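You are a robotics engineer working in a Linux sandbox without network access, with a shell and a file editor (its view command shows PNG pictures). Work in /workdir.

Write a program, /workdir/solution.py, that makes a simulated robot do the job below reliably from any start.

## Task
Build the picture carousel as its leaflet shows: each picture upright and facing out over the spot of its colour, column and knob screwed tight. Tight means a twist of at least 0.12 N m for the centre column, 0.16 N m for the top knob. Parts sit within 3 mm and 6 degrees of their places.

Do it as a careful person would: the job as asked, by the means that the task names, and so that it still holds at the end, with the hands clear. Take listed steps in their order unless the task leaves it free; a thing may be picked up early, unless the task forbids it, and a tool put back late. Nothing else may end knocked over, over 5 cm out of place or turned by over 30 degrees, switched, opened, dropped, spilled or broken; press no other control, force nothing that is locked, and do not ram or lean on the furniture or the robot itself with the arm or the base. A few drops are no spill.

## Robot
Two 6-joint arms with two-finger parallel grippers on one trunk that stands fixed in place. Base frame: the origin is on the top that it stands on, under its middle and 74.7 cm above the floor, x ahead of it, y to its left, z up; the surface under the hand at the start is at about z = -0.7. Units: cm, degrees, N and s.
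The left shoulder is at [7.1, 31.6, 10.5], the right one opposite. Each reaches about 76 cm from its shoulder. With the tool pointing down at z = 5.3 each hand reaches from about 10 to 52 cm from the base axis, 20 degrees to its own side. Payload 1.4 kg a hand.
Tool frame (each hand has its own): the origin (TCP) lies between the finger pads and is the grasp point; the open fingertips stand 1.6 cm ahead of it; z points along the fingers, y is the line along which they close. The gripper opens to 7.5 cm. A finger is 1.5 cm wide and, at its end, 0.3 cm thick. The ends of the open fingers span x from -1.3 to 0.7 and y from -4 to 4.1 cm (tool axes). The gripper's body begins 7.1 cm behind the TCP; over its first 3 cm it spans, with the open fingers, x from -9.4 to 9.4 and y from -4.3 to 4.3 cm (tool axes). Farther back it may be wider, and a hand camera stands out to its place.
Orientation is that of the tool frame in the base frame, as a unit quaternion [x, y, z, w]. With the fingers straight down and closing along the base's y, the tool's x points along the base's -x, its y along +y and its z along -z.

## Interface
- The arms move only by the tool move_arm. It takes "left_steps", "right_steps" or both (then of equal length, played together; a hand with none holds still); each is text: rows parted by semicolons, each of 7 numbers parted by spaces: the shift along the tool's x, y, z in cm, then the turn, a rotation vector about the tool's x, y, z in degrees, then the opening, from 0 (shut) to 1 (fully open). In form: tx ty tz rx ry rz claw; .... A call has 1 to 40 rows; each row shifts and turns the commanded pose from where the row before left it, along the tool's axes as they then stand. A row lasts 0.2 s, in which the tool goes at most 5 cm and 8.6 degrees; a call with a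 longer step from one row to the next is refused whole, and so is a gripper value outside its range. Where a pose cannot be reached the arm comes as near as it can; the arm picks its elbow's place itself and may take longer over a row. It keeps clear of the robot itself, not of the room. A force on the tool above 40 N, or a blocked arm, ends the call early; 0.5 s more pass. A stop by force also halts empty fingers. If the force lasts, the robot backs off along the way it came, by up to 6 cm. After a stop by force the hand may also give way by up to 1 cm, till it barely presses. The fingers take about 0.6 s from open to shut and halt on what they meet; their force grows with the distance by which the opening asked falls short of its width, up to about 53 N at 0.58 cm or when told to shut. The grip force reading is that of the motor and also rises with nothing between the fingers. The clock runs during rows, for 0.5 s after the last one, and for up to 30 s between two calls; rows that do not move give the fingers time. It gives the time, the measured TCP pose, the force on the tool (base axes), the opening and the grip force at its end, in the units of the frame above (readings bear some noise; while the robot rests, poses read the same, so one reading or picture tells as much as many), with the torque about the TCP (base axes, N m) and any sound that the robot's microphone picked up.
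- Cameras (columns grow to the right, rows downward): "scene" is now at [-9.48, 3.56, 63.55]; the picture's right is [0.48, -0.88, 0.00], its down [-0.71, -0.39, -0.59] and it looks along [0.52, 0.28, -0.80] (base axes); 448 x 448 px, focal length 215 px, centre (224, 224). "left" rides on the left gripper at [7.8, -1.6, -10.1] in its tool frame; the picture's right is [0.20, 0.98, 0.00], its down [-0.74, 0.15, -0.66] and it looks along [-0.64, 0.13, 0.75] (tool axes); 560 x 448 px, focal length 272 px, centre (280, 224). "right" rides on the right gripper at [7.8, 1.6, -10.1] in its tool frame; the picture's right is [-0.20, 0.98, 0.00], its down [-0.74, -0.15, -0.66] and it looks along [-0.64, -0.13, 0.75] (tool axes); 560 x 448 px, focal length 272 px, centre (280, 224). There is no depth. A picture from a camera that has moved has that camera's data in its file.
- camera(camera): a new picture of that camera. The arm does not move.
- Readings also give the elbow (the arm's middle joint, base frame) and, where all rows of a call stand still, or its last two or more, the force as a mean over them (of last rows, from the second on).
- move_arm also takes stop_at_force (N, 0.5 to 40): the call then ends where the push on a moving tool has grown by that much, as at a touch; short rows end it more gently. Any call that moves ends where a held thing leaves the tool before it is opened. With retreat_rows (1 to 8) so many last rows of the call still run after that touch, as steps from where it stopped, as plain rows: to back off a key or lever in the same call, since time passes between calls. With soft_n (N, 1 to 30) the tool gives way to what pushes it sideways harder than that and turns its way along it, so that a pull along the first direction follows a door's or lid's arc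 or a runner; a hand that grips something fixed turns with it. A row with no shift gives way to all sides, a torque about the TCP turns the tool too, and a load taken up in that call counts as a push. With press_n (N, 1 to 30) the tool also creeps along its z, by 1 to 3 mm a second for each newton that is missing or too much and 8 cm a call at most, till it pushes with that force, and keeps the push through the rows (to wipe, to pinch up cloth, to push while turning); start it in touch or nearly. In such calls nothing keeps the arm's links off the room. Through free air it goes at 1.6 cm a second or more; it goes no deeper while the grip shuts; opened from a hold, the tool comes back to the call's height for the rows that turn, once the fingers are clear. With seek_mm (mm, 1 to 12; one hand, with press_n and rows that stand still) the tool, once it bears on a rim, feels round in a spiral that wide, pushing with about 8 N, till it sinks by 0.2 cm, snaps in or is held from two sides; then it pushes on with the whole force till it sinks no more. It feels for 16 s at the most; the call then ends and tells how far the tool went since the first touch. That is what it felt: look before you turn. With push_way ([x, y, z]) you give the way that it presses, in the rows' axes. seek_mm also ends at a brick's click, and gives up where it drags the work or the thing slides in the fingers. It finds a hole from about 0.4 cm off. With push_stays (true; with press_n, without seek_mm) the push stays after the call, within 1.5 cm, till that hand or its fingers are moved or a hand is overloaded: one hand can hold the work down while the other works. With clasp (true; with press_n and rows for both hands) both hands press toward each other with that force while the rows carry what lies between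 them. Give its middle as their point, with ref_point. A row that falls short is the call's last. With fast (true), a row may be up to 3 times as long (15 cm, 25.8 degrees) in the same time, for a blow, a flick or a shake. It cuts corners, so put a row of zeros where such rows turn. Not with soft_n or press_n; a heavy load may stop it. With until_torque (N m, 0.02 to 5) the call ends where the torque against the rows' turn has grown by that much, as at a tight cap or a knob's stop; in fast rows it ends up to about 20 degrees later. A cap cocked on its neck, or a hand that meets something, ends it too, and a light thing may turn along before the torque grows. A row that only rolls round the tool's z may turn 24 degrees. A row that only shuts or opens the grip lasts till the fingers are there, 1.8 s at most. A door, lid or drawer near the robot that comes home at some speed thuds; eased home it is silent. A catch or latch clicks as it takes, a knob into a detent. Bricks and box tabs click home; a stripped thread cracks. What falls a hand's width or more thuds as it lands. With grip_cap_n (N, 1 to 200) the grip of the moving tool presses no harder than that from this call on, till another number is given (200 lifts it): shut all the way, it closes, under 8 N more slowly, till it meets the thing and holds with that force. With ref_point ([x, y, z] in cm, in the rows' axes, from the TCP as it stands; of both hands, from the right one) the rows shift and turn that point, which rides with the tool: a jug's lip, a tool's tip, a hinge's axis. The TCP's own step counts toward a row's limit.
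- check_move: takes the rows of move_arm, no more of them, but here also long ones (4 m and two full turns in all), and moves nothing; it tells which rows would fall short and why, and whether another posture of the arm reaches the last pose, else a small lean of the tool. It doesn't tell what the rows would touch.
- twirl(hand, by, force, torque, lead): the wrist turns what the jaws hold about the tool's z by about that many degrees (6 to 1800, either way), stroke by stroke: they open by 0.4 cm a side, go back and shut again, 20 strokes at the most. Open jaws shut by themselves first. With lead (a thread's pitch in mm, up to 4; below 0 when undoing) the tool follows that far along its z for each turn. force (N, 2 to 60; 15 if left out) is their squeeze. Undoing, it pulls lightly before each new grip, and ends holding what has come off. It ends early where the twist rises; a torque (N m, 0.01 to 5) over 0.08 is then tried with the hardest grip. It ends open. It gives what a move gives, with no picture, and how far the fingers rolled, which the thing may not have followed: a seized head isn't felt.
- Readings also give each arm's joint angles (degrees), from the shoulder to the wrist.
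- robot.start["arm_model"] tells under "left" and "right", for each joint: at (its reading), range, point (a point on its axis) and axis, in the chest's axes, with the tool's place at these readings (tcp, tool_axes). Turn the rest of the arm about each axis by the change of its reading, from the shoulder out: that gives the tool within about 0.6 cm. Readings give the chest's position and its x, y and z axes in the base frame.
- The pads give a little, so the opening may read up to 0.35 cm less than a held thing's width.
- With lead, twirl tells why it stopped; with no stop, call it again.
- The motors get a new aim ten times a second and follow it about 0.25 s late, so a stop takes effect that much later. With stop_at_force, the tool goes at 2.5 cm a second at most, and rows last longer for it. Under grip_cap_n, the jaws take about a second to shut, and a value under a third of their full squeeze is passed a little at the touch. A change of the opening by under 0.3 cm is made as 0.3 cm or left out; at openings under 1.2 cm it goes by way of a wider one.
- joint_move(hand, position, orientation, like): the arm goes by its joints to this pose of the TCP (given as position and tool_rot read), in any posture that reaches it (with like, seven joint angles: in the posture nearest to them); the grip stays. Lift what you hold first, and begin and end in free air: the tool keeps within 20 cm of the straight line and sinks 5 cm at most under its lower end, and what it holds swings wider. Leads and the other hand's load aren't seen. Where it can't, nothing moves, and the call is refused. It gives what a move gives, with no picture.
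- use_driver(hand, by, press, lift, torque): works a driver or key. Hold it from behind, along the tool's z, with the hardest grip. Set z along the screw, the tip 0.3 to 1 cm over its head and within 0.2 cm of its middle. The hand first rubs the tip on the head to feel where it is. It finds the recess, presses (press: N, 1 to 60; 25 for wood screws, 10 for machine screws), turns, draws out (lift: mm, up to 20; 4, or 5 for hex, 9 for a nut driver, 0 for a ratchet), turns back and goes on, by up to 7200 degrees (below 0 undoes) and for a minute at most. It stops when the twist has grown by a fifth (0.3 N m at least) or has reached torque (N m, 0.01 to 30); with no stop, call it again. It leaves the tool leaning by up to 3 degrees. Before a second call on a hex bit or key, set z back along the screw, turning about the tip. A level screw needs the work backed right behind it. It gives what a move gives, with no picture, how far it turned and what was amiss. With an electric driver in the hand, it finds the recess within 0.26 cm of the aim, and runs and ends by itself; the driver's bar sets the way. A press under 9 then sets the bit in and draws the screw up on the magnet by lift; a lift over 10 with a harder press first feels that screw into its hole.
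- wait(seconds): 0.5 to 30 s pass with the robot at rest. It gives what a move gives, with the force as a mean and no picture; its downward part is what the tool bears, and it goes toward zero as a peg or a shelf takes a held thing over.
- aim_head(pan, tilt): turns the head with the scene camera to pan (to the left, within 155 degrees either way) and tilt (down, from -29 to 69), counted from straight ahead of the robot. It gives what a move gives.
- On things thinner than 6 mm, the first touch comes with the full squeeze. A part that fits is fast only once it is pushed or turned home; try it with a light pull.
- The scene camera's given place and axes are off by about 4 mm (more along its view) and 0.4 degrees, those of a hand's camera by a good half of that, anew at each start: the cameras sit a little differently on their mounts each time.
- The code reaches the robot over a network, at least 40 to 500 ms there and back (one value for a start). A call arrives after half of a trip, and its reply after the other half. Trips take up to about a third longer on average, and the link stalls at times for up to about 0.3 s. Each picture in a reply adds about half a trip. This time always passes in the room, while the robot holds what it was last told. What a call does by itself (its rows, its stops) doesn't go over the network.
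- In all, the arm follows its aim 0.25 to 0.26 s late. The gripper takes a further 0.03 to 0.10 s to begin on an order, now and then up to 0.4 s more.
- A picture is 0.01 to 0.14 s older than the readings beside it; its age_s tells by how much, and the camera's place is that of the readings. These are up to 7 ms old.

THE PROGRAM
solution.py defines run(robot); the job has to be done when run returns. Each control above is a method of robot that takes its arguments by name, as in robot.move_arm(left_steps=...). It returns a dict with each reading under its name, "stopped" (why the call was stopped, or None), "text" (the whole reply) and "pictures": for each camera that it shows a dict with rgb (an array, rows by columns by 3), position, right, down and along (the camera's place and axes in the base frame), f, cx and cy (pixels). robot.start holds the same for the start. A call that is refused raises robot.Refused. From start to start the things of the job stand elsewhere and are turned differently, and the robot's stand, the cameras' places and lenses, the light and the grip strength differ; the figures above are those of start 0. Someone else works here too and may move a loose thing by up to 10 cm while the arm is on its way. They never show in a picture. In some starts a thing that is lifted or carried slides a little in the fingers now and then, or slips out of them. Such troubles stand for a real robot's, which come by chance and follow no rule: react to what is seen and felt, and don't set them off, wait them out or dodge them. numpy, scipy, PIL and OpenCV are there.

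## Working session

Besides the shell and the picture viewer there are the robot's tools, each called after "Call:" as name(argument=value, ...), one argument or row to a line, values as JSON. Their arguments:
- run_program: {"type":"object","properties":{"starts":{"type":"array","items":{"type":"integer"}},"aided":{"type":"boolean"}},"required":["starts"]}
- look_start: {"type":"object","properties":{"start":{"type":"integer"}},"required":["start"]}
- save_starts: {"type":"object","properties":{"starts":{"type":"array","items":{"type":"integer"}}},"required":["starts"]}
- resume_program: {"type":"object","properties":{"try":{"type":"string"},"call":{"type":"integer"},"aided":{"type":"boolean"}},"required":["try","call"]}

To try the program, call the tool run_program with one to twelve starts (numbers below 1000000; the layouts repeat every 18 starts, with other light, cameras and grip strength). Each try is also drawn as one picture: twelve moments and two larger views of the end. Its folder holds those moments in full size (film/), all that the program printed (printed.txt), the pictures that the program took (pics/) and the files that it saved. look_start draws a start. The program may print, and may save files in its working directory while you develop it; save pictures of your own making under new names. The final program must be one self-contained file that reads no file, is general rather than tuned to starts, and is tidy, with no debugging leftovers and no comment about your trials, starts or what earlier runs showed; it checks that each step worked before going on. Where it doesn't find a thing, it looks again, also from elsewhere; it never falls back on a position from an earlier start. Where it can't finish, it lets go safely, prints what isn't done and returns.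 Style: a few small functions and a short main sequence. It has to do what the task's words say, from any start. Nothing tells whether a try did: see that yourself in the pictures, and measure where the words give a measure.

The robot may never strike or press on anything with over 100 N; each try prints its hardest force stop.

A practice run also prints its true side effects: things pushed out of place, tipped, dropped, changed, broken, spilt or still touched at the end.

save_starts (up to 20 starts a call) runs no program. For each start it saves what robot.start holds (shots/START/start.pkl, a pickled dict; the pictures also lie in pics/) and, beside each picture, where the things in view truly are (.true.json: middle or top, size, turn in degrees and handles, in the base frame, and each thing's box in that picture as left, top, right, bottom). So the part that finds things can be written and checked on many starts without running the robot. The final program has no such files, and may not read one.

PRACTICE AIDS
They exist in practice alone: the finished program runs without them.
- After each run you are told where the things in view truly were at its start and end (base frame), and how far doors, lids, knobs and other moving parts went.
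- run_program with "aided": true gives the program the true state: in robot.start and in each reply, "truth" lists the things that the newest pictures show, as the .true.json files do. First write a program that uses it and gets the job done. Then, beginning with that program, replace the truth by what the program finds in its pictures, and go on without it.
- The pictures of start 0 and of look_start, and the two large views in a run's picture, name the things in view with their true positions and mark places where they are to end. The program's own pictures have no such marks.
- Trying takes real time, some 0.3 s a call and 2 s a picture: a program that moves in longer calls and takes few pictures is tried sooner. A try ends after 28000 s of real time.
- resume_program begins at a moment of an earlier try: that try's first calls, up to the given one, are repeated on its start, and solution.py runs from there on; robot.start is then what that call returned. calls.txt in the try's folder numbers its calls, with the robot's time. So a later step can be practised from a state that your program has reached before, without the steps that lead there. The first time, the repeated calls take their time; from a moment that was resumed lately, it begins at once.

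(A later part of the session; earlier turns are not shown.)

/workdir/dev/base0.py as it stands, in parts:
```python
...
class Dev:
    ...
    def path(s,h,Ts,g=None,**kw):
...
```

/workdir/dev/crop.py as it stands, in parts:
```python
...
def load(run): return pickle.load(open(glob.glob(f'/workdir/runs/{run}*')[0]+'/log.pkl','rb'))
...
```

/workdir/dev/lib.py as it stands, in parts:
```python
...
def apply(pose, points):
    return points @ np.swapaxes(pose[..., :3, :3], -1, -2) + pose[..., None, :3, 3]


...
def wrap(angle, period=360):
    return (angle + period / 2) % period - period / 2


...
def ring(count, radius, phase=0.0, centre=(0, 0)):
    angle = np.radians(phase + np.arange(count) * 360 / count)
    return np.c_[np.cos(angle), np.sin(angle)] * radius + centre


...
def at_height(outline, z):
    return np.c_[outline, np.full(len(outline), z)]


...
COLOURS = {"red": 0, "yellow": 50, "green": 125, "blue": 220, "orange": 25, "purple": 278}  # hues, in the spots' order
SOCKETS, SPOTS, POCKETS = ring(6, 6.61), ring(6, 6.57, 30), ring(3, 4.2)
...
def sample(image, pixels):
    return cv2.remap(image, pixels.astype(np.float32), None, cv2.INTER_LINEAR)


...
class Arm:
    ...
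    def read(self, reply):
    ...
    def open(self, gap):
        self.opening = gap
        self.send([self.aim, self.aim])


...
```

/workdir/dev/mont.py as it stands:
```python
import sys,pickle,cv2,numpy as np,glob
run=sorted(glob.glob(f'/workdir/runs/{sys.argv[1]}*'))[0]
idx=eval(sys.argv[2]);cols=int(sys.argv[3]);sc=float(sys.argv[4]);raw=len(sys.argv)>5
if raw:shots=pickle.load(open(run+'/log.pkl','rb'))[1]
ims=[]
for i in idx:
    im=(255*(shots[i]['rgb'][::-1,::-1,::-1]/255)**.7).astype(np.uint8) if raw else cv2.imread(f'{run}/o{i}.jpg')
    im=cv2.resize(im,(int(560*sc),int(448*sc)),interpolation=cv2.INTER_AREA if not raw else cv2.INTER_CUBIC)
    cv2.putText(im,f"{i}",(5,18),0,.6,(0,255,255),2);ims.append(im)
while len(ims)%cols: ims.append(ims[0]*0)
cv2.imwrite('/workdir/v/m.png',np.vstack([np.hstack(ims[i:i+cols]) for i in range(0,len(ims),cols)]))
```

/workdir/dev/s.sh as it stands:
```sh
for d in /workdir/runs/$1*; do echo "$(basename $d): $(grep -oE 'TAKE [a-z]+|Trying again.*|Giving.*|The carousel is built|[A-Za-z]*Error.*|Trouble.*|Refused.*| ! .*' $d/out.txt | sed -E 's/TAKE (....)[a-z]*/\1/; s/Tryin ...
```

Call:
run_program(
  starts=[279,441,423,414,415,416,417,400,401,402,403,404],
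  aided=true,
)

```text
start 279: the program ran to its end; ended at 1512 s after 975 calls; force stops 0; side effects: none; picture: runs/049_start279/film.png
truly, at the start (base frame, cm): carousel foot middle [30.0, 51.5, 1.4], turned 89.0 degrees; nylon glide middle [42.6, 38.7, 0.9], turned 89.0 degrees; nylon glide middle [42.5, 35.1, 0.9], turned 89.0 degrees; nylon glide middle [42.5, 31.5, 0.9], turned 89.0 degrees; turntable middle [10.4, 53.2, 2.2], turned -167.0 degrees; grooved post middle [36.9, 76.8, 5.7], turned -54.0 degrees; grooved post middle [37.3, 72.0, 5.7], turned -54.0 degrees; grooved post middle [37.8, 67.2, 5.7], turned -54.0 degrees; grooved post middle [41.6, 77.2, 5.7], turned -54.0 degrees; grooved post middle [42.1, 72.5, 5.7], turned -54.0 degrees; grooved post middle [42.6, 67.7, 5.7], turned -54.0 degrees; small red picture middle [28.6, 26.5, 4.7], turned -84.0 degrees; small yellow picture middle [21.6, 34.7, 4.7], turned -84.0 degrees; small green picture middle [33.9, 35.9, 4.7], turned -84.0 degrees; small blue picture middle [22.5, 25.9, 4.7], turned -84.0 degrees; small orange picture middle [34.8, 27.1, 4.7], turned -84.0 degrees
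truly, at the end (base frame, cm): turntable middle [30.0, 51.6, 4.5], turned 99.0 degrees; grooved post middle [31.0, 45.1, 8.2], turned -81.0 degrees; grooved post middle [28.9, 58.1, 8.2], turned -21.0 degrees; grooved post middle [24.9, 47.4, 8.2], turned -21.0 degrees; grooved post middle [23.8, 53.9, 8.2], turned 40.0 degrees; small yellow picture middle [24.3, 50.7, 8.3], turned -81.0 degrees; small green picture middle [27.9, 46.3, 8.3], turned -21.0 degrees; carousel roof middle [30.0, 51.6, 13.7], turned -21.0 degrees; brass collar middle [30.0, 51.6, 15.1], turned 52.0 degrees; top knob middle [30.0, 51.6, 16.5], turned -51.0 degrees

start 441: the program ran to its end; ended at 1643 s after 940 calls; force stops 0; side effects: none; picture: runs/049_start441/film.png
truly, at the start (base frame, cm): carousel foot middle [30.0, 51.5, 1.5], turned 89.0 degrees; nylon glide middle [42.6, 38.7, 0.9], turned 89.0 degrees; nylon glide middle [42.5, 35.1, 0.9], turned 89.0 degrees; nylon glide middle [42.5, 31.5, 0.9], turned 89.0 degrees; turntable middle [10.4, 53.2, 2.2], turned -167.0 degrees; grooved post middle [36.9, 76.8, 5.8], turned -54.0 degrees; grooved post middle [37.3, 72.0, 5.8], turned -54.0 degrees; grooved post middle [37.8, 67.2, 5.8], turned -54.0 degrees; grooved post middle [41.6, 77.2, 5.8], turned -54.0 degrees; grooved post middle [42.1, 72.5, 5.8], turned -54.0 degrees; grooved post middle [42.6, 67.7, 5.8], turned -54.0 degrees; small red picture middle [28.6, 26.5, 4.7], turned -84.0 degrees; small yellow picture middle [21.6, 34.7, 4.7], turned -84.0 degrees; small green picture middle [33.9, 35.9, 4.7], turned -84.0 degrees; small blue picture middle [22.5, 25.9, 4.7], turned -84.0 degrees; small orange picture middle [34.8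, 27.1, 4.7], turned -84.0 degrees
truly, at the end (base frame, cm): turntable middle [30.0, 51.6, 4.5], turned -124.0 degrees; grooved post middle [33.7, 57.0, 8.2], turned 56.0 degrees; grooved post middle [26.3, 46.1, 8.2], turned 116.0 degrees; grooved post middle [23.4, 52.0, 8.2], turned 55.0 degrees; grooved post middle [32.8, 45.6, 8.2], turned 56.0 degrees; grooved post middle [27.1, 57.5, 8.2], turned 116.0 degrees; small red picture middle [29.5, 45.9, 8.4], turned -4.0 degrees; small orange picture middle [25.3, 54.7, 8.4], turned -124.0 degrees; small purple picture middle [24.8, 49.1, 8.4], turned -65.0 degrees; carousel roof middle [30.0, 51.5, 13.8], turned -64.0 degrees; brass collar middle [30.0, 51.5, 15.1], turned 42.0 degrees; top knob middle [30.0, 51.6, 16.5], turned -57.0 degrees

start 423: the program ran to its end; ended at 2110 s after 1209 calls; force stops 0; side effects: none; picture: runs/049_start423/film.png
truly, at the start (base frame, cm): carousel foot middle [49.2, 28.6, 1.0], turned 44.0 degrees; nylon glide middle [49.1, 10.6, 0.5], turned 44.0 degrees; nylon glide middle [46.5, 8.1, 0.5], turned 44.0 degrees; turntable middle [36.5, 43.7, 1.8], turned 148.0 degrees; grooved post middle [68.9, 37.9, 5.3], turned -99.0 degrees; grooved post middle [65.8, 34.2, 5.3], turned -99.0 degrees; grooved post middle [75.6, 38.6, 5.3], turned -99.0 degrees; grooved post middle [72.6, 34.9, 5.3], turned -99.0 degrees; grooved post middle [69.5, 31.1, 5.3], turned -99.0 degrees; small red picture middle [30.6, 11.9, 4.3], turned -129.0 degrees; small yellow picture middle [31.4, 22.6, 4.3], turned -129.0 degrees; small green picture middle [41.0, 14.8, 4.3], turned -129.0 degrees; small blue picture middle [25.8, 15.8, 4.3], turned -129.0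 degrees; small orange picture middle [35.4, 8.0, 4.3], turned -129.0 degrees; small purple picture middle [36.2, 18.7, 4.3], turned -129.0 degrees; carousel roof middle [65.9, 72.7, 0.5], turned 50.0 degrees
truly, at the end (base frame, cm): turntable middle [49.3, 28.7, 4.1], turned 110.0 degrees; grooved post middle [42.8, 29.8, 7.8], turned 170.0 degrees; grooved post middle [47.1, 34.9, 7.8], turned 109.0 degrees; grooved post middle [51.5, 22.4, 7.8], turned 49.0 degrees; grooved post middle [45.0, 23.6, 7.8], turned -11.0 degrees; small red picture middle [45.0, 32.3, 7.9], turned -130.0 degrees; small yellow picture middle [43.9, 26.8, 7.9], turned -71.0 degrees; small green picture middle [48.2, 23.1, 7.9], turned -10.0 degrees; carousel roof middle [49.3, 28.6, 13.3], turned -11.0 degrees; brass collar middle [49.3, 28.6, 14.7], turned 82.0 degrees; top knob middle [49.3, 28.7, 16.1], turned -27.0 degrees

start 414: the program ran to its end; ended at 1299 s after 859 calls; force stops 0; side effects: none; picture: runs/049_start414/film.png
truly, at the start (base frame, cm): carousel foot middle [24.4, 12.1, 0.8], turned 128.0 degrees; turntable middle [25.5, 34.0, 1.6], turned -18.0 degrees; grooved post middle [46.2, 37.8, 5.1], turned -63.0 degrees; grooved post middle [46.0, 33.0, 5.1], turned -63.0 degrees; grooved post middle [45.7, 28.2, 5.1], turned -63.0 degrees; grooved post middle [51.0, 37.5, 5.1], turned -63.0 degrees; grooved post middle [50.8, 32.7, 5.1], turned -63.0 degrees; grooved post middle [50.5, 27.9, 5.1], turned -63.0 degrees; small red picture middle [30.3, -10.6, 4.0], turned -93.0 degrees; small yellow picture middle [24.6, -1.4, 4.0], turned -93.0 degrees; small green picture middle [37.0, -2.2, 4.0], turned -93.0 degrees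; small blue picture middle [24.1, -10.2, 4.0], turned -93.0 degrees; small orange picture middle [36.5, -10.9, 4.0], turned -93.0 degrees; small purple picture middle [30.8, -1.8, 4.0], turned -93.0 degrees; carousel roof middle [23.9, 55.6, 0.2], turned -70.0 degrees; centre column middle [49.7, 43.0, 4.5], turned -86.0 degrees
truly, at the end (base frame, cm): turntable middle [24.5, 12.1, 3.8], turned -179.0 degrees; grooved post middle [17.9, 12.0, 7.6], turned -179.0 degrees; grooved post middle [21.3, 6.3, 7.6], turned -119.0 degrees; grooved post middle [27.6, 17.9, 7.6], turned -179.0 degrees; grooved post middle [21.1, 17.7, 7.6], turned 121.0 degrees; grooved post middle [31.0, 12.2, 7.6], turned -119.0 degrees; small red picture middle [19.5, 9.2, 7.7], turned -59.0 degrees; small blue picture middle [29.3, 15.0, 7.7], turned 121.0 degrees; small orange picture middle [24.3, 17.7, 7.7], turned -179.0 degrees; small purple picture middle [19.5, 14.9, 7.7], turned -119.0 degrees; carousel roof middle [24.5, 12.1, 13.1], turned 121.0 degrees; brass collar middle [24.5, 12.1, 14.4], turned 16.0 degrees; top knob middle [24.5, 12.1, 15.9], turned -94.0 degrees

start 415: the program ran to its end; ended at 1614 s after 1006 calls; force stops 1, the hardest at 40 N; side effects: none; picture: runs/049_start415/film.png
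truly, at the start (base frame, cm): carousel foot middle [35.1, 10.1, 0.7], turned -65.0 degrees; nylon glide middle [44.6, -7.9, 0.2], turned 85.0 degrees; nylon glide middle [44.3, -11.5, 0.2], turned 85.0 degrees; turntable middle [30.6, 32.6, 1.5], turned -10.0 degrees; grooved post middle [47.9, 31.2, 5.0], turned -66.0 degrees; grooved post middle [47.3, 26.5, 5.0], turned -66.0 degrees; grooved post middle [46.8, 21.7, 5.0], turned -66.0 degrees; grooved post middle [52.6, 30.7, 5.0], turned -66.0 degrees; grooved post middle [52.1, 25.9, 5.0], turned -66.0 degrees; grooved post middle [51.6, 21.2, 5.0], turned -66.0 degrees; small red picture middle [29.3, -16.2, 3.9], turned -96.0 degrees; small yellow picture middle [24.2, -6.7, 3.9], turned -96.0 degrees; small green picture middle [36.5, -8.1, 3.9], turned -96.0 degrees; small blue picture middle [23.2, -15.5, 3.9], turned -96.0 degrees; small orange picture middle [35.5, -16.9, 3.9], turned -96.0 degrees; small purple picture middle [30.3, -7.4, 3.9], turned -96.0 degrees
truly, at the end (base frame, cm): turntable middle [35.2, 10.0, 3.7], turned -83.0 degrees; grooved post middle [34.4, 16.6, 7.4], turned -24.0 degrees; grooved post middle [40.5, 14.0, 7.4], turned -83.0 degrees; grooved post middle [29.9, 6.1, 7.4], turned -25.0 degrees; grooved post middle [35.9, 3.5, 7.4], turned -83.0 degrees; grooved post middle [29.1, 12.7, 7.4], turned -83.0 degrees; small green picture middle [37.5, 15.2, 7.6], turned 156.0 degrees; small orange picture middle [29.6, 9.4, 7.6], turned -84.0 degrees; small purple picture middle [32.9, 4.8, 7.6], turned -23.0 degrees; carousel roof middle [35.2, 10.0, 13.0], turned -83.0 degrees; brass collar middle [35.2, 10.0, 14.3], turned 119.0 degrees; top knob middle [35.2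, 10.0, 15.8], turned 23.0 degrees

start 416: the program ran to its end; ended at 1676 s after 921 calls; force stops 0; side effects: none; picture: runs/049_start416/film.png
truly, at the start (base frame, cm): carousel foot middle [23.8, 17.2, 0.7], turned -122.0 degrees; turntable middle [24.8, 35.8, 1.5], turned -89.0 degrees; grooved post middle [38.7, 40.8, 5.0], turned -63.0 degrees; grooved post middle [38.5, 36.0, 5.0], turned -63.0 degrees; grooved post middle [38.2, 31.3, 5.0], turned -63.0 degrees; grooved post middle [43.5, 40.6, 5.0], turned -63.0 degrees; grooved post middle [43.3, 35.8, 5.0], turned -63.0 degrees; grooved post middle [43.0, 31.0, 5.0], turned -63.0 degrees; small red picture middle [22.8, -7.5, 3.9], turned -93.0 degrees; small yellow picture middle [17.1, 1.6, 3.9], turned -93.0 degrees; small green picture middle [29.5, 0.9, 3.9], turned -93.0 degrees; small blue picture middle [16.6, -7.1, 3.9], turned -93.0 degrees; small orange picture middle [29.0, -7.9, 3.9], turned -93.0 degrees; small purple picture middle [23.3, 1.3, 3.9], turned -93.0 degrees; carousel roof middle [27.8, 59.2, 0.1], turned -3.0 degrees; brass collar middle [39.0, -7.1, 0.1], turned 88.0 degrees
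truly, at the end (base frame, cm): turntable middle [23.8, 17.2, 3.7], turned 164.0 degrees; grooved post middle [22.2, 23.6, 7.5], turned 105.0 degrees; grooved post middle [19.0, 12.7, 7.5], turned 104.0 degrees; grooved post middle [17.4, 19.1, 7.5], turned 164.0 degrees; grooved post middle [30.1, 15.4, 7.5], turned 103.0 degrees; grooved post middle [28.6, 21.8, 7.5], turned 164.0 degrees; grooved post middle [25.4, 10.8, 7.5], turned 164.0 degrees; small red picture middle [18.3, 15.9, 7.6], turned -76.0 degrees; small yellow picture middle [22.2, 11.7, 7.6], turned -16.0 degrees; small orange picture middle [25.4, 22.8, 7.6], turned 163.0 degrees; carousel roof middle [23.8, 17.2, 13.0], turned 164.0 degrees; brass collar middle [23.8, 17.2, 14.3], turned 14.0 degrees; top knob middle [23.8, 17.2, 15.8], turned -83.0 degrees

start 417: the program ran to its end; ended at 828 s after 548 calls; force stops 0; side effects: none; picture: runs/049_start417/film.png
truly, at the start (base frame, cm): carousel foot middle [18.8, 9.0, 1.0], turned -30.0 degrees; nylon glide middle [43.5, -7.7, 0.5], turned 83.0 degrees; turntable middle [30.2, 31.3, 1.8], turned -95.0 degrees; grooved post middle [43.3, 35.8, 5.3], turned -61.0 degrees; grooved post middle [43.2, 31.0, 5.3], turned -61.0 degrees; grooved post middle [43.0, 26.2, 5.3], turned -61.0 degrees; grooved post middle [48.1, 35.7, 5.3], turned -61.0 degrees; grooved post middle [48.0, 30.9, 5.3], turned -61.0 degrees; grooved post middle [47.8, 26.1, 5.3], turned -61.0 degrees; small red picture middle [29.0, -13.1, 4.3], turned -91.0 degrees; small yellow picture middle [23.0, -4.2, 4.3], turned -91.0 degrees; small green picture middle [35.4, -4.4, 4.3], turned -91.0 degrees; small blue picture middle [22.8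, -12.9, 4.3], turned -91.0 degrees; small orange picture middle [35.2, -13.2, 4.3], turned -91.0 degrees; small purple picture middle [29.2, -4.3, 4.3], turned -91.0 degrees; carousel roof middle [28.3, 53.7, 0.5], turned 168.0 degrees
truly, at the end (base frame, cm): turntable middle [18.7, 9.0, 4.1], turned -154.0 degrees; grooved post middle [12.8, 6.1, 7.8], turned -154.0 degrees; grooved post middle [18.3, 2.4, 7.8], turned -94.0 degrees; grooved post middle [24.2, 5.4, 7.8], turned -154.0 degrees; grooved post middle [19.2, 15.6, 7.8], turned -154.0 degrees; grooved post middle [24.7, 11.9, 7.8], turned -94.0 degrees; grooved post middle [13.2, 12.7, 7.8], turned -94.0 degrees; small red picture middle [29.0, -13.1, 4.3], turned -91.0 degrees; small yellow picture middle [23.0, -4.2, 4.3], turned -91.0 degrees; small green picture middle [35.4, -4.4, 4.3], turned -91.0 degrees; small blue picture middle [22.8, -12.9, 4.3], turned -91.0 degrees; small orange picture middle [35.2, -13.2, 4.3], turned -91.0 degrees; small purple picture middle [29.2, -4.3, 4.3], turned -91.0 degrees; carousel roof middle [28.3, 53.7, 0.5], turned 168.0 degrees; brass collar middle [43.0, -11.5, 0.4], turned 83.0 degrees; centre column middle [18.7, 9.0, 10.6], turned 162.0 degrees

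start 400: the program ran to its end; ended at 2143 s after 1098 calls; force stops 0; side effects: none; picture: runs/049_start400/film.png
truly, at the start (base frame, cm): carousel foot middle [27.7, 29.6, 0.8], turned 92.0 degrees; turntable middle [19.8, 51.2, 1.5], turned -16.0 degrees; grooved post middle [44.3, 55.8, 5.1], turned -63.0 degrees; grooved post middle [44.1, 51.0, 5.1], turned -63.0 degrees; grooved post middle [43.8, 46.2, 5.1], turned -63.0 degrees; grooved post middle [49.1, 55.5, 5.1], turned -63.0 degrees; grooved post middle [48.9, 50.7, 5.1], turned -63.0 degrees; grooved post middle [48.6, 45.9, 5.1], turned -63.0 degrees; small red picture middle [28.6, 7.4, 4.0], turned -93.0 degrees; small yellow picture middle [22.9, 16.5, 4.0], turned -93.0 degrees; small green picture middle [35.2, 15.8, 4.0], turned -93.0 degrees; small blue picture middle [22.4, 7.7, 4.0], turned -93.0 degrees; small orange picture middle [34.8, 7.0, 4.0], turned -93.0 degrees; small purple picture middle [29.1, 16.1, 4.0], turned -93.0 degrees; carousel roof middle [14.7, 73.6, 0.2], turned -101.0 degrees; centre column middle [51.4, 61.1, 4.5], turned -95.0 degrees
truly, at the end (base frame, cm): turntable middle [27.7, 29.7, 3.8], turned -172.0 degrees; grooved post middle [30.2, 35.8, 7.5], turned -52.0 degrees; grooved post middle [34.2, 30.6, 7.5], turned -113.0 degrees; grooved post middle [23.6, 34.9, 7.5], turned 9.0 degrees; grooved post middle [21.1, 28.8, 7.5], turned -172.0 degrees; grooved post middle [25.2, 23.6, 7.5], turned -112.0 degrees; small red picture middle [23.1, 26.2, 7.7], turned -52.0 degrees; small orange picture middle [26.9, 35.3, 7.7], turned -173.0 degrees; small purple picture middle [22.4, 31.9, 7.7], turned -113.0 degrees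; carousel roof middle [27.7, 29.7, 13.1], turned 68.0 degrees; brass collar middle [27.6, 29.6, 14.4], turned 13.0 degrees; top knob middle [27.7, 29.7, 15.8], turned -88.0 degrees

start 401: the program ran to its end; ended at 1425 s after 915 calls; force stops 0; side effects: none; picture: runs/049_start401/film.png
truly, at the start (base frame, cm): carousel foot middle [25.9, -0.1, 0.9], turned 10.0 degrees; nylon glide middle [41.8, -9.7, 0.4], turned 98.0 degrees; nylon glide middle [42.3, -13.2, 0.4], turned 98.0 degrees; turntable middle [22.0, 24.7, 1.7], turned 19.0 degrees; grooved post middle [40.1, 27.0, 5.2], turned -59.0 degrees; grooved post middle [40.1, 22.2, 5.2], turned -59.0 degrees; grooved post middle [40.2, 17.4, 5.2], turned -59.0 degrees; grooved post middle [44.9, 27.0, 5.2], turned -59.0 degrees; grooved post middle [44.9, 22.2, 5.2], turned -59.0 degrees; grooved post middle [45.0, 17.4, 5.2], turned -59.0 degrees; small red picture middle [27.7, -22.4, 4.1], turned -89.0 degrees; small yellow picture middle [21.4, -13.7, 4.1], turned -89.0 degrees; small green picture middle [33.8, -13.5, 4.1], turned -89.0 degrees; small blue picture middle [21.5, -22.5, 4.1], turned -89.0 degrees; small orange picture middle [33.9, -22.3, 4.1], turned -89.0 degrees; small purple picture middle [27.6, -13.6, 4.1], turned -89.0 degrees
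truly, at the end (base frame, cm): turntable middle [25.9, 0.0, 4.0], turned 106.0 degrees; grooved post middle [21.3, -4.8, 7.7], turned 107.0 degrees; grooved post middle [19.5, 1.6, 7.7], turned 166.0 degrees; grooved post middle [24.0, 6.3, 7.7], turned 106.0 degrees; grooved post middle [32.3, -1.6, 7.7], turned -134.0 degrees; grooved post middle [30.4, 4.8, 7.7], turned 166.0 degrees; small red picture middle [21.8, 4.0, 7.8], turned -133.0 degrees; small yellow picture middle [20.4, -1.7, 7.8], turned -74.0 degrees; small purple picture middle [27.2, 5.5, 7.8], turned 166.0 degrees; carousel roof middle [25.9, 0.0, 13.2], turned -74.0 degrees; centre column middle [25.8, 0.0, 10.5], turned -42.0 degrees; top knob middle [25.8, 0.0, 16.0], turned -45.0 degrees

start 402: the program ran to its end; ended at 1865 s after 1106 calls; force stops 0; side effects: none; picture: runs/049_start402/film.png
truly, at the start (base frame, cm): carousel foot middle [38.7, 10.0, 1.3], turned -147.0 degrees; nylon glide middle [43.8, -8.0, 0.8], turned 85.0 degrees; nylon glide middle [43.5, -11.6, 0.8], turned 85.0 degrees; nylon glide middle [43.2, -15.2, 0.8], turned 85.0 degrees; turntable middle [22.9, 31.0, 2.1], turned -166.0 degrees; grooved post middle [45.3, 31.8, 5.6], turned -65.0 degrees; grooved post middle [44.9, 27.0, 5.6], turned -65.0 degrees; grooved post middle [44.5, 22.2, 5.6], turned -65.0 degrees; grooved post middle [50.1, 31.4, 5.6], turned -65.0 degrees; grooved post middle [49.7, 26.6, 5.6], turned -65.0 degrees; grooved post middle [49.3, 21.8, 5.6], turned -65.0 degrees; small red picture middle [28.2, -16.2, 4.6], turned -95.0 degrees; small yellow picture middle [22.8, -6.9, 4.6], turned -95.0 degrees; small green picture middle [35.1, -7.9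, 4.6], turned -95.0 degrees; small blue picture middle [22.0, -15.7, 4.6], turned -95.0 degrees; small orange picture middle [34.4, -16.7, 4.6], turned -95.0 degrees
truly, at the end (base frame, cm): turntable middle [38.7, 10.0, 4.4], turned -112.0 degrees; grooved post middle [36.2, 3.9, 8.1], turned 127.0 degrees; grooved post middle [32.2, 9.1, 8.1], turned 68.0 degrees; grooved post middle [34.7, 15.2, 8.1], turned 128.0 degrees; grooved post middle [45.3, 10.9, 8.1], turned 128.0 degrees; grooved post middle [41.2, 16.1, 8.1], turned 68.0 degrees; small orange picture middle [33.5, 12.2, 8.2], turned -112.0 degrees; small purple picture middle [34.2, 6.6, 8.2], turned -52.0 degrees; carousel roof middle [38.7, 9.9, 13.6], turned 68.0 degrees; brass collar middle [38.7, 9.9, 15.0], turned 105.0 degrees; top knob middle [38.7, 10.0, 16.4], turned 38.0 degrees

start 403: the program ran to its end; ended at 1457 s after 943 calls; force stops 0; side effects: none; picture: runs/049_start403/film.png
truly, at the start (base frame, cm): carousel foot middle [23.2, -2.4, 0.8], turned 8.0 degrees; nylon glide middle [41.3, -10.5, 0.3], turned 81.0 degrees; nylon glide middle [40.7, -14.0, 0.3], turned 81.0 degrees; nylon glide middle [40.1, -17.6, 0.3], turned 81.0 degrees; turntable middle [24.8, 19.0, 1.6], turned 146.0 degrees; grooved post middle [44.7, 20.0, 5.1], turned -67.0 degrees; grooved post middle [44.2, 15.2, 5.1], turned -67.0 degrees; grooved post middle [43.6, 10.4, 5.1], turned -67.0 degrees; grooved post middle [49.5, 19.4, 5.1], turned -67.0 degrees; grooved post middle [49.0, 14.6, 5.1], turned -67.0 degrees; grooved post middle [48.4, 9.9, 5.1], turned -67.0 degrees; small red picture middle [26.1, -27.4, 4.1], turned -97.0 degrees; small yellow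 picture middle [20.9, -17.9, 4.1], turned -97.0 degrees; small green picture middle [33.2, -19.4, 4.1], turned -97.0 degrees; small blue picture middle [19.9, -26.7, 4.1], turned -97.0 degrees; small orange picture middle [32.2, -28.1, 4.1], turned -97.0 degrees
truly, at the end (base frame, cm): turntable middle [23.2, -2.4, 3.9], turned 178.0 degrees; grooved post middle [20.1, 3.4, 7.6], turned -1.0 degrees; grooved post middle [26.7, 3.2, 7.6], turned 58.0 degrees; grooved post middle [16.6, -2.2, 7.6], turned 57.0 degrees; grooved post middle [19.7, -8.0, 7.6], turned 118.0 degrees; small red picture middle [18.2, -5.1, 7.7], turned -62.0 degrees; small purple picture middle [18.4, 0.6, 7.7], turned -122.0 degrees; carousel roof middle [23.2, -2.4, 13.1], turned -2.0 degrees; centre column middle [23.2, -2.4, 10.4], turned -43.0 degrees; top knob middle [23.2, -2.4, 15.9], turned -52.0 degrees

start 404: the program ran to its end; ended at 1544 s after 1023 calls; force stops 0; side effects: none; picture: runs/049_start404/film.png
truly, at the start (base frame, cm): carousel foot middle [23.1, 11.8, 1.5], turned 70.0 degrees; nylon glide middle [37.7, -11.0, 0.9], turned 82.0 degrees; turntable middle [26.2, 34.6, 2.2], turned -80.0 degrees; grooved post middle [40.8, 34.9, 5.8], turned -65.0 degrees; grooved post middle [40.4, 30.2, 5.8], turned -65.0 degrees; grooved post middle [40.0, 25.4, 5.8], turned -65.0 degrees; grooved post middle [45.6, 34.5, 5.8], turned -65.0 degrees; grooved post middle [45.2, 29.7, 5.8], turned -65.0 degrees; grooved post middle [44.7, 25.0, 5.8], turned -65.0 degrees; small red picture middle [23.6, -13.0, 4.7], turned -95.0 degrees; small yellow picture middle [18.1, -3.7, 4.7], turned -95.0 degrees; small green picture middle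 [30.5, -4.7, 4.7], turned -95.0 degrees; small blue picture middle [17.4, -12.5, 4.7], turned -95.0 degrees; small orange picture middle [29.7, -13.5, 4.7], turned -95.0 degrees; small purple picture middle [24.3, -4.2, 4.7], turned -95.0 degrees; carousel roof middle [25.8, 59.2, 0.9], turned -65.0 degrees
truly, at the end (base frame, cm): turntable middle [23.1, 11.8, 4.5], turned -116.0 degrees; grooved post middle [29.7, 12.2, 8.2], turned 4.0 degrees; grooved post middle [19.5, 17.4, 8.2], turned 3.0 degrees; grooved post middle [26.1, 17.7, 8.2], turned 63.0 degrees; grooved post middle [20.2, 5.9, 8.2], turned 3.0 degrees; grooved post middle [16.5, 11.4, 8.2], turned 65.0 degrees; small blue picture middle [22.8, 17.5, 8.4], turned -177.0 degrees; small orange picture middle [18.0, 14.4, 8.4], turned -117.0 degrees; small purple picture middle [18.4, 8.7, 8.4], turned -56.0 degrees; carousel roof middle [23.1, 11.8, 13.7], turned -176.0 degrees; brass collar middle [23.2, 11.9, 15.1], turned 131.0 degrees; top knob middle [23.1, 11.8, 16.5], turned -44.0 degrees
```

```bash
cd /workdir; R=$(ls runs | tail -1 | cut -c1-3); echo $R; sh dev/s.sh $R | sed -E 's/colu pict/cP/g'
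```

```text
049
049_start279: 3 glid turn ~ column is not where it was. 2 colu 6 post 2 cP 2 cP cP 2 cP cP 2 cP roof coll knob The carousel is built 
049_start400: 3 glid turn 2 colu 5 post 2 colu post 2 cP cP cP cP cP cP ~ picture does not go in. roof coll knob The carousel is built 
049_start401: 3 glid turn 2 colu 6 post colu 2 pict 2 cP cP cP cP roof coll knob The carousel is built 
049_start402: 3 glid turn 2 colu 6 post 2 cP cP cP cP cP cP roof coll ~ collar does not go home. coll ~ collar does not go home. coll 2 knob The carousel is built 
049_start403: 3 glid turn colu 6 post 2 cP cP 2 cP cP cP cP roof coll knob The carousel is built 
049_start404: 3 glid turn 2 colu 6 post cP cP cP cP cP cP roof coll 2 knob The carousel is built 
049_start414: 3 glid turn 2 colu 6 post cP cP cP cP cP cP roof coll knob The carousel is built 
049_start415: 3 glid turn 2 colu 6 post cP cP cP cP cP cP roof coll 2 knob ! move_arm stopped in row 13 (left hand): the force on the tool passed its limit at 40 N (the readings are fr ~ left arm was stopped. knob The carousel is built 
049_start416: 3 glid turn 2 colu 6 post 2 cP cP cP cP cP cP roof coll knob The carousel is built 
049_start417: 3 glid turn 2 colu 6 post 4 ~ turntable is not where it was. Giving up, since the turntable is not where it was. Not done: pictures, roof, collar, knob. 
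049_start423: 3 glid turn 4 colu post colu 2 post 2 colu post ~ left hand could not be lined up. post 2 colu post colu post cP cP cP cP cP 2 cP roof coll knob The carousel is built 
049_start441: 3 glid turn 2 colu 6 post 2 cP 2 cP cP 2 cP cP cP roof coll knob The carousel is built 
```

```bash
cd /workdir; grep -n "Trying" runs/049_start417/out.txt | head -1; tail -n 60 runs/049_start417/out.txt | head -32 | cut -c1-200
```

```text
191:  #131 turntable 0.64  h117 h-139 h21 hnan h3 hnanTrying again, since the turntable is not where it was.
TAKE post t=609.2 call=398 left pitch 10 [-7, 35, 64, 71, 95, 21]
  #114 post rack 0.85 , post 0.84  m3.9 m0.8 m0.9 m1.4 m0.8
  #115 post rack 0.86 , post 0.86  m0.9
  #116 post rack 0.82 , post 0.82  pad 8.75 (-.12 .00) gap 1.86
  #117 post 0.83 
  #118 turntable 0.61 , post 0.57  ERR (.10 .04 .05) z 4.55 tilt 9 0
  #119 turntable 0.59 , post 0.57  ERR (.10 .04 .05) z 4.55 tilt 9 0 m1.6 m2.1 m0.6
  #120 turntable 0.61 , post 0.60  ERR (.02 .03 .05) z 2.75 tilt 3 0 m0.6
   hover (-.02 .31 1.06) (3 1 0) F 1 MOVED turntable (.0 .1 .1) -1 tilt 4 dip (.04 -.06 -.70) (-2 -0 -0) F 4 (.04 -.06 -.70) (.04 -.06 -.70)
  #121 post 0.56  (.01 -.06 -.45) SEEN -0.45 MOVED turntable (.1 -.1 -.1) 0 tilt 0 (-.01 .40 .96) SEEN 0.96
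  #123 turntable 0.62 , post 0.61  ERR (.07 .04 .08) z 2.65 tilt 3 0 m0.8
   hover (.00 .38 .99) (3 1 0) F 0 dip (-.11 -.06 -.73) (-2 -0 0) F 4 (-.11 -.06 -.73) (-.11 -.06 -.73) feel (-.11 -.06 -.73) (-2 -0 0) F 4 (-.11 -.06 -.73)
  #124 post 0.56  (.01 -.08 -.62) SEEN -0.62
   press (-.15 -.13 -.78) (-2 -0 1) F 5 (-.15 -.13 .22)
   press (-.12 -.14 -.85) (-2 0 0) F 8 (-.12 -.14 .15)
  #125 turntable 0.62 , post 0.57  (-.01 -.01 .02) ERR (.04 .00 .02) z 0.75 tilt 0 0 DEV (-.01 -.01 .02 .07 .08 .72)
SAVE c436 call 436 t 663.6

  #126 turntable 0.62  h175 hnan hnan h-123 h-7 hnan
  #127 turntable 0.64  hnan h-136 hnan h-124 hnan h87
  #128 turntable 0.66  hnan hnan h49 h-126 h-26 h86
  #129 turntable 0.64  h118 hnan h22 hnan hnan h47
  #130 turntable 0.69 (-.3 .1 .1 .2 .4 .4) h56 h-141 hnan h-87 h8 h47
  #131 turntable 0.64  h117 h-139 h21 hnan h3 hnanTrying again, since the turntable is not where it was.

  #132 picture rack 0.76 , turntable 0.53 , roof 0.69 , post rack 0.82 (-.2 -.1 .2 -.0 -.0 -.0), tray 0.73 (-.3 -.2 .3 -.0 -.0 -.3)
  #133 turntable 0.62 
  #134 turntable 0.63  h176 hnan hnan h-122 h-6 hnan
  #135 turntable 0.64  hnan h-136 hnan h-123 hnan h88
  #136 turntable 0.64  hnan hnan h50 h-126 h-27 h87
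  #137 turntable 0.64  h118 hnan h22 hnan hnan h47
  #138 turntable 0.69 (-.2 .0 .1 .2 .3 .5) hnan h-139 hnan h-86 h7 h48
```

```bash
cd /workdir; python3 dev/mont.py 049_start417 "[126,127,128,129]" 2 1.3; grep -hE " h(nan|-?[0-9])" runs/049*/out.txt | grep -v Try | cut -c1-90 | awk 'NR<40'
```

```text
  #136 turntable 0.64  hnan h7 h48 hnan h-128 h26
  #137 turntable 0.63  h-86 hnan hnan h135 h-132 hnan
  #138 picture rack 0.77  h-122 h48 h11 h-76 h29 h125
  #133 turntable 0.61  h124 h-134 hnan h-78 hnan hnan
  #134 turntable 0.58  h124 h-129 h24 hnan hnan h48
  #135 turntable 0.63  h123 hnan h24 hnan h9 h46
  #136 picture rack 0.73  h-121 h46 h9 h-72 h27 h116
  #119 turntable 0.65  h132 hnan h22 hnan hnan h54
  #120 turntable 0.65  h131 h-137 hnan hnan h1 h53
  #121 turntable 0.71  h133 h-138 h19 h-106 hnan h54
  #122 picture rack 0.79  h-134 h50 h7 h-93 h26 h120
  #120 turntable 0.61  h-71 h3 h38 hnan hnan h16
  #121 turntable 0.58  h-75 h1 hnan h105 hnan h17
  #122 turntable 0.55  h-73 h1 h39 hnan h-135 hnan
  #123 picture rack 0.68  h-122 h49 h10 h-78 h27 h114
  #117 turntable 0.63 (-.1 .3 -.1 .3 .2 .1) h5 h45 hnan hnan h24 h-84
  #118 turntable 0.66  h6 hnan hnan h-132 h24 h-85
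  #119 turntable 0.67 (-.1 .3 .1 .6 .2 .1) h4 h39 h127 hnan hnan h-86
  #120 picture rack 0.80  h-120 h45 h9 h-77 h24 h115
  #127 turntable 0.63  hnan h21 h-89 hnan h43 h121
  #128 turntable 0.59  h-137 hnan hnan h1 h46 h44
  #129 picture rack 0.77  h-133 h51 h6 h-95 h25 h114
  #119 turntable 0.65  h2 h50 h126 h-140 hnan hnan
  #120 turntable 0.64  hnan h50 h126 h-135 h23 h-97
  #121 picture rack 0.74  h-121 h42 h4 h-89 h24 h118
  #122 turntable 0.66  h128 hnan hnan h-87 h5 hnan
  #123 turntable 0.62  hnan h-132 hnan h-86 hnan h47
  #124 turntable 0.59  hnan hnan h22 h-88 h5 h47
  #125 picture rack 0.74  h-107 h39 h5 h-72 h21 h108
  #125 turntable 0.58  h-85 hnan h49 hnan hnan h27
  #126 turntable 0.56  h-85 h9 hnan hnan h-132 h25
  #127 turntable 0.55  hnan h8 hnan h127 hnan h26
  #128 picture rack 0.73  h-114 h37 h1 h-78 h18 h105
  #126 turntable 0.62  h175 hnan hnan h-123 h-7 hnan
  #127 turntable 0.64  hnan h-136 hnan h-124 hnan h87
  #128 turntable 0.66  hnan hnan h49 h-126 h-26 h86
  #129 turntable 0.64  h118 hnan h22 hnan hnan h47
  #130 turntable 0.69 (-.3 .1 .1 .2 .4 .4) h56 h-141 hnan h-87 h8 h47
  #134 turntable 0.63  h176 hnan hnan h-122 h-6 hnan
```

View /workdir/v/m.png

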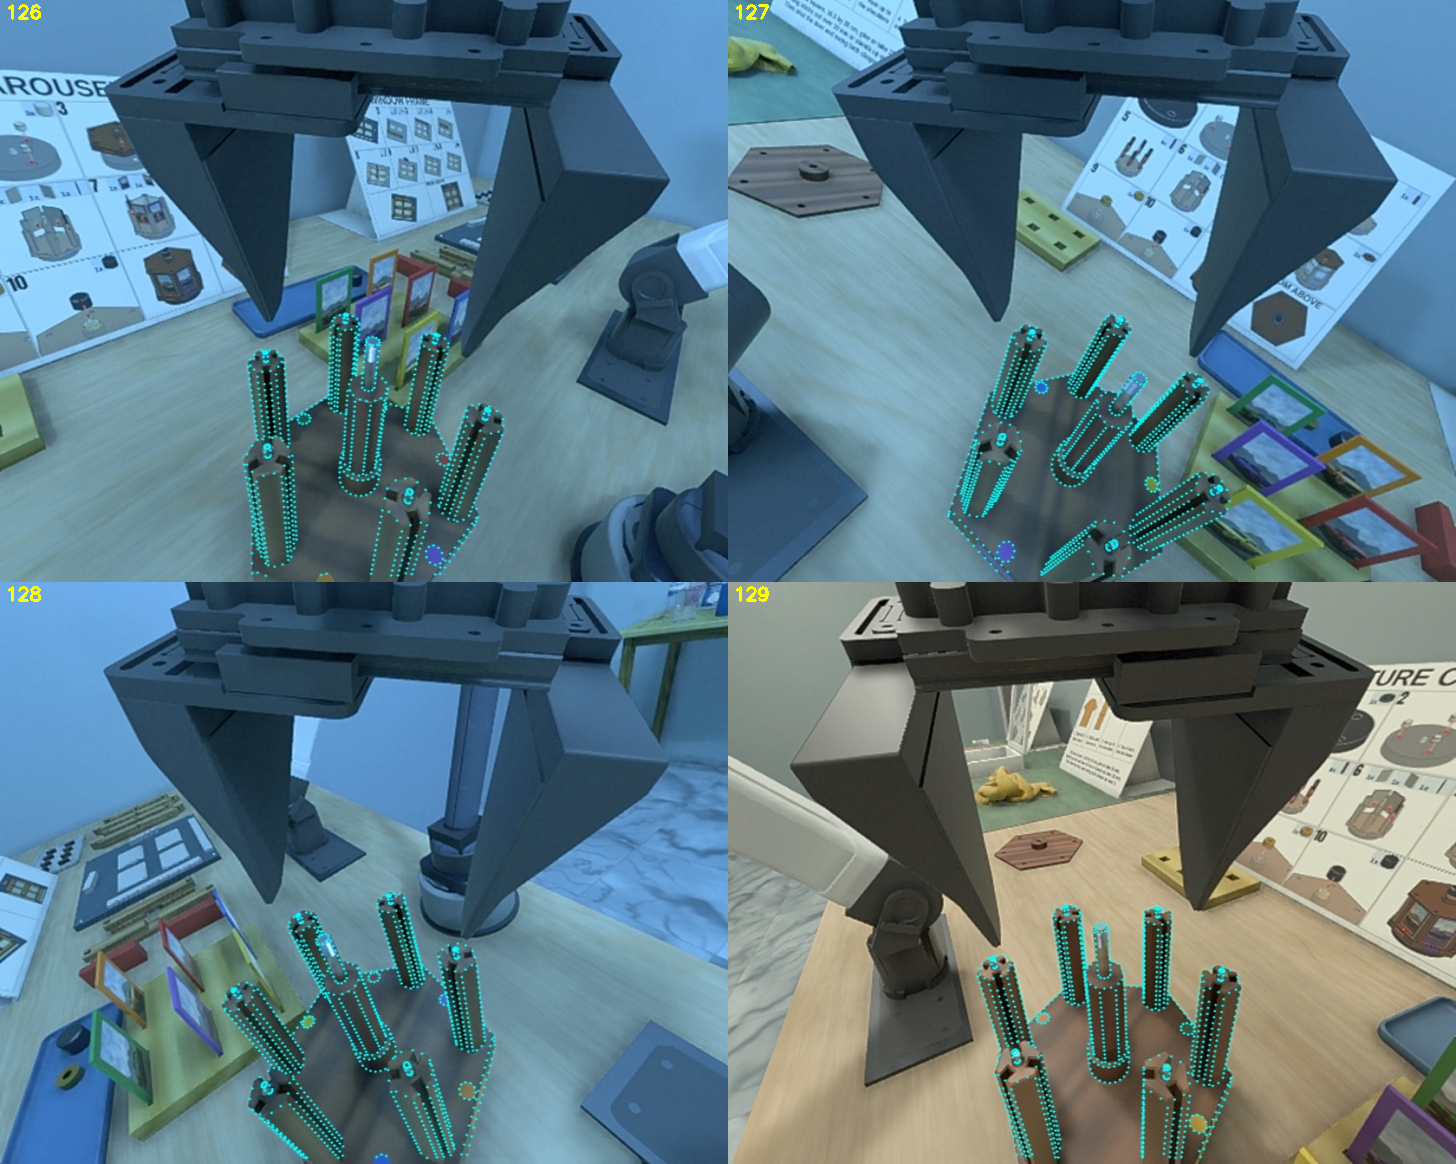

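```bash
cd /workdir/dev; cat > rp.py <<'E'
from lib import *
def vload(run,n):
    d=pickle.load(open(f'/workdir/runs/{run}/v{n}.pkl','rb'));d['rgb']=cv2.imdecode(d['png'],1);return d
E
python3 - <<'E'
from rp import *
import glob,re,os
def hue(c):
    r,g,b=c;return np.degrees(np.arctan2(np.sqrt(3)*(g-b),2*r-g-b))
out={k:[] for k in('raw','pale','grip','both')}
for d in sorted(glob.glob('../runs/049*')):
    for m in re.finditer(r'#(\d+) (turntable|picture rack) [^\n]*? (h[-\dn].*?)(Try|\n)',open(d+'/out.txt').read()):
        n=int(m[1])
        if n>131 and '417' in d:break
        v=vload(os.path.basename(d),n);im=v['rgb'].astype(np.float32);pale=im.min(2)
        W=dict(raw=np.ones(3),pale=im[pale>=np.percentile(pale,97)].mean(0),grip=im[390:440,220:340].mean((0,1)))
        W['both']=np.sqrt(W['pale']*W['grip'])
        P=lambda name:[p[1] for p in v['parts'] if p[0]==name]
        pts=[apply(P('turntable')[0],at_height(ring(5,.2,0,s),1.75)) for s in SPOTS] if m[2]=='turntable' else [apply(T,np.array([(x,-.15,8.35) for x in np.linspace(-2.4,2.4,9)])) for T in P('picture')]
        cols=re.findall(r'colours (\[.*?\])',open(d+'/out.txt').read()) or ['[4,5,0,1,2,3]']
        order=eval(cols[m[2]!='turntable']);hs=m[3].split()
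        for k,w in W.items():
            row=[]
            for i in order:
                c=apply(inv(v['C']),pts[i]);u=c[:,:2]/c[:,2:]*v['f']+v['c']
                row.append(np.nan if 'nan' in hs[i] else hue(np.median(sample(im,u[None])[0],0)/w))
            out[k].append(wrap(np.array(row)-list(COLOURS.values())))
            if '417' in d and n<129:print(k,out[k][-1],w/w[1])
for k,v in out.items():print(k,np.nanpercentile(v,[0,10,50,90,100],axis=0).round().astype(int).T.tolist())
R=[]
for f in glob.glob('../shots/*/pics/000_[lr]*.png'):
    w=cv2.imread(f)[390:440,220:340,::-1].mean((0,1));R.append(np.r_[np.log(w[[0,2]]/w[1]),w[1]])
print(np.percentile(R,[0,2,16,50,84,98,100],axis=0).T)
E
```

```text
raw [ -6.34    nan  50.93    nan    nan -40.86] [1. 1. 1.]
pale [  2.97    nan  30.34    nan    nan -21.47] [0.63 1.   1.26]
grip [ 4.2    nan 10.68   nan   nan  7.95] [0.49 1.   1.47]
both [ 3.78   nan 21.3    nan   nan -9.21] [0.56 1.   1.36]
raw [   nan  37.94    nan   4.36    nan -41.37] [1. 1. 1.]
pale [   nan   2.78    nan   4.3     nan -22.39] [0.63 1.   1.24]
grip [   nan -15.3     nan   7.36    nan  23.47] [0.45 1.   1.52]
both [  nan -7.26   nan  5.02   nan -3.64] [0.53 1.   1.37]
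raw [-27.12  36.57    nan    nan  23.41 -44.13] [1. 1. 1.]
pale [ -0.04   4.78    nan    nan  -0.22 -25.16] [0.66 1.   1.21]
grip [  3.82 -13.85    nan    nan  -8.09  27.72] [0.47 1.   1.46]
both [ 2.62 -5.53   nan   nan -4.7  -3.7 ] [0.56 1.   1.33]
raw [[-27, -3, 4, 9, 30], [-27, -13, -3, 4, 38], [-96, -19, -4, 6, 51], [-169, 1, 8, 27, 140], [-12, -7, -1, 2, 23], [-44, -21, -4, 8, 12]]
pale [[-9, -1, 5, 10, 22], [-25, -8, -3, 1, 5], [-97, -11, 3, 8, 30], [-175, 4, 7, 19, 140], [-14, -7, -2, 2, 5], [-25, -19, -10, -2, 1]]
grip [[-8, -1, 5, 10, 19], [-26, -12, -6, -1, 1], [-98, -14, -2, 5, 11], [-177, 3, 10, 24, 140], [-11, -8, -3, 2, 4], [-15, -10, -5, 6, 28]]
both [[-9, -1, 5, 10, 21], [-26, -9, -5, 0, 1], [-97, -13, 0, 6, 21], [-176, 3, 8, 22, 140], [-12, -7, -2, 2, 4], [-17, -12, -8, 1, 4]]
[[-0.68 -0.11 -0.05  0.01  0.07  0.13  0.18]
 [-0.21 -0.1  -0.05  0.01  0.07  0.15  0.38]
 [19.16 23.35 27.51 33.61 40.5  48.17 52.49]]
```

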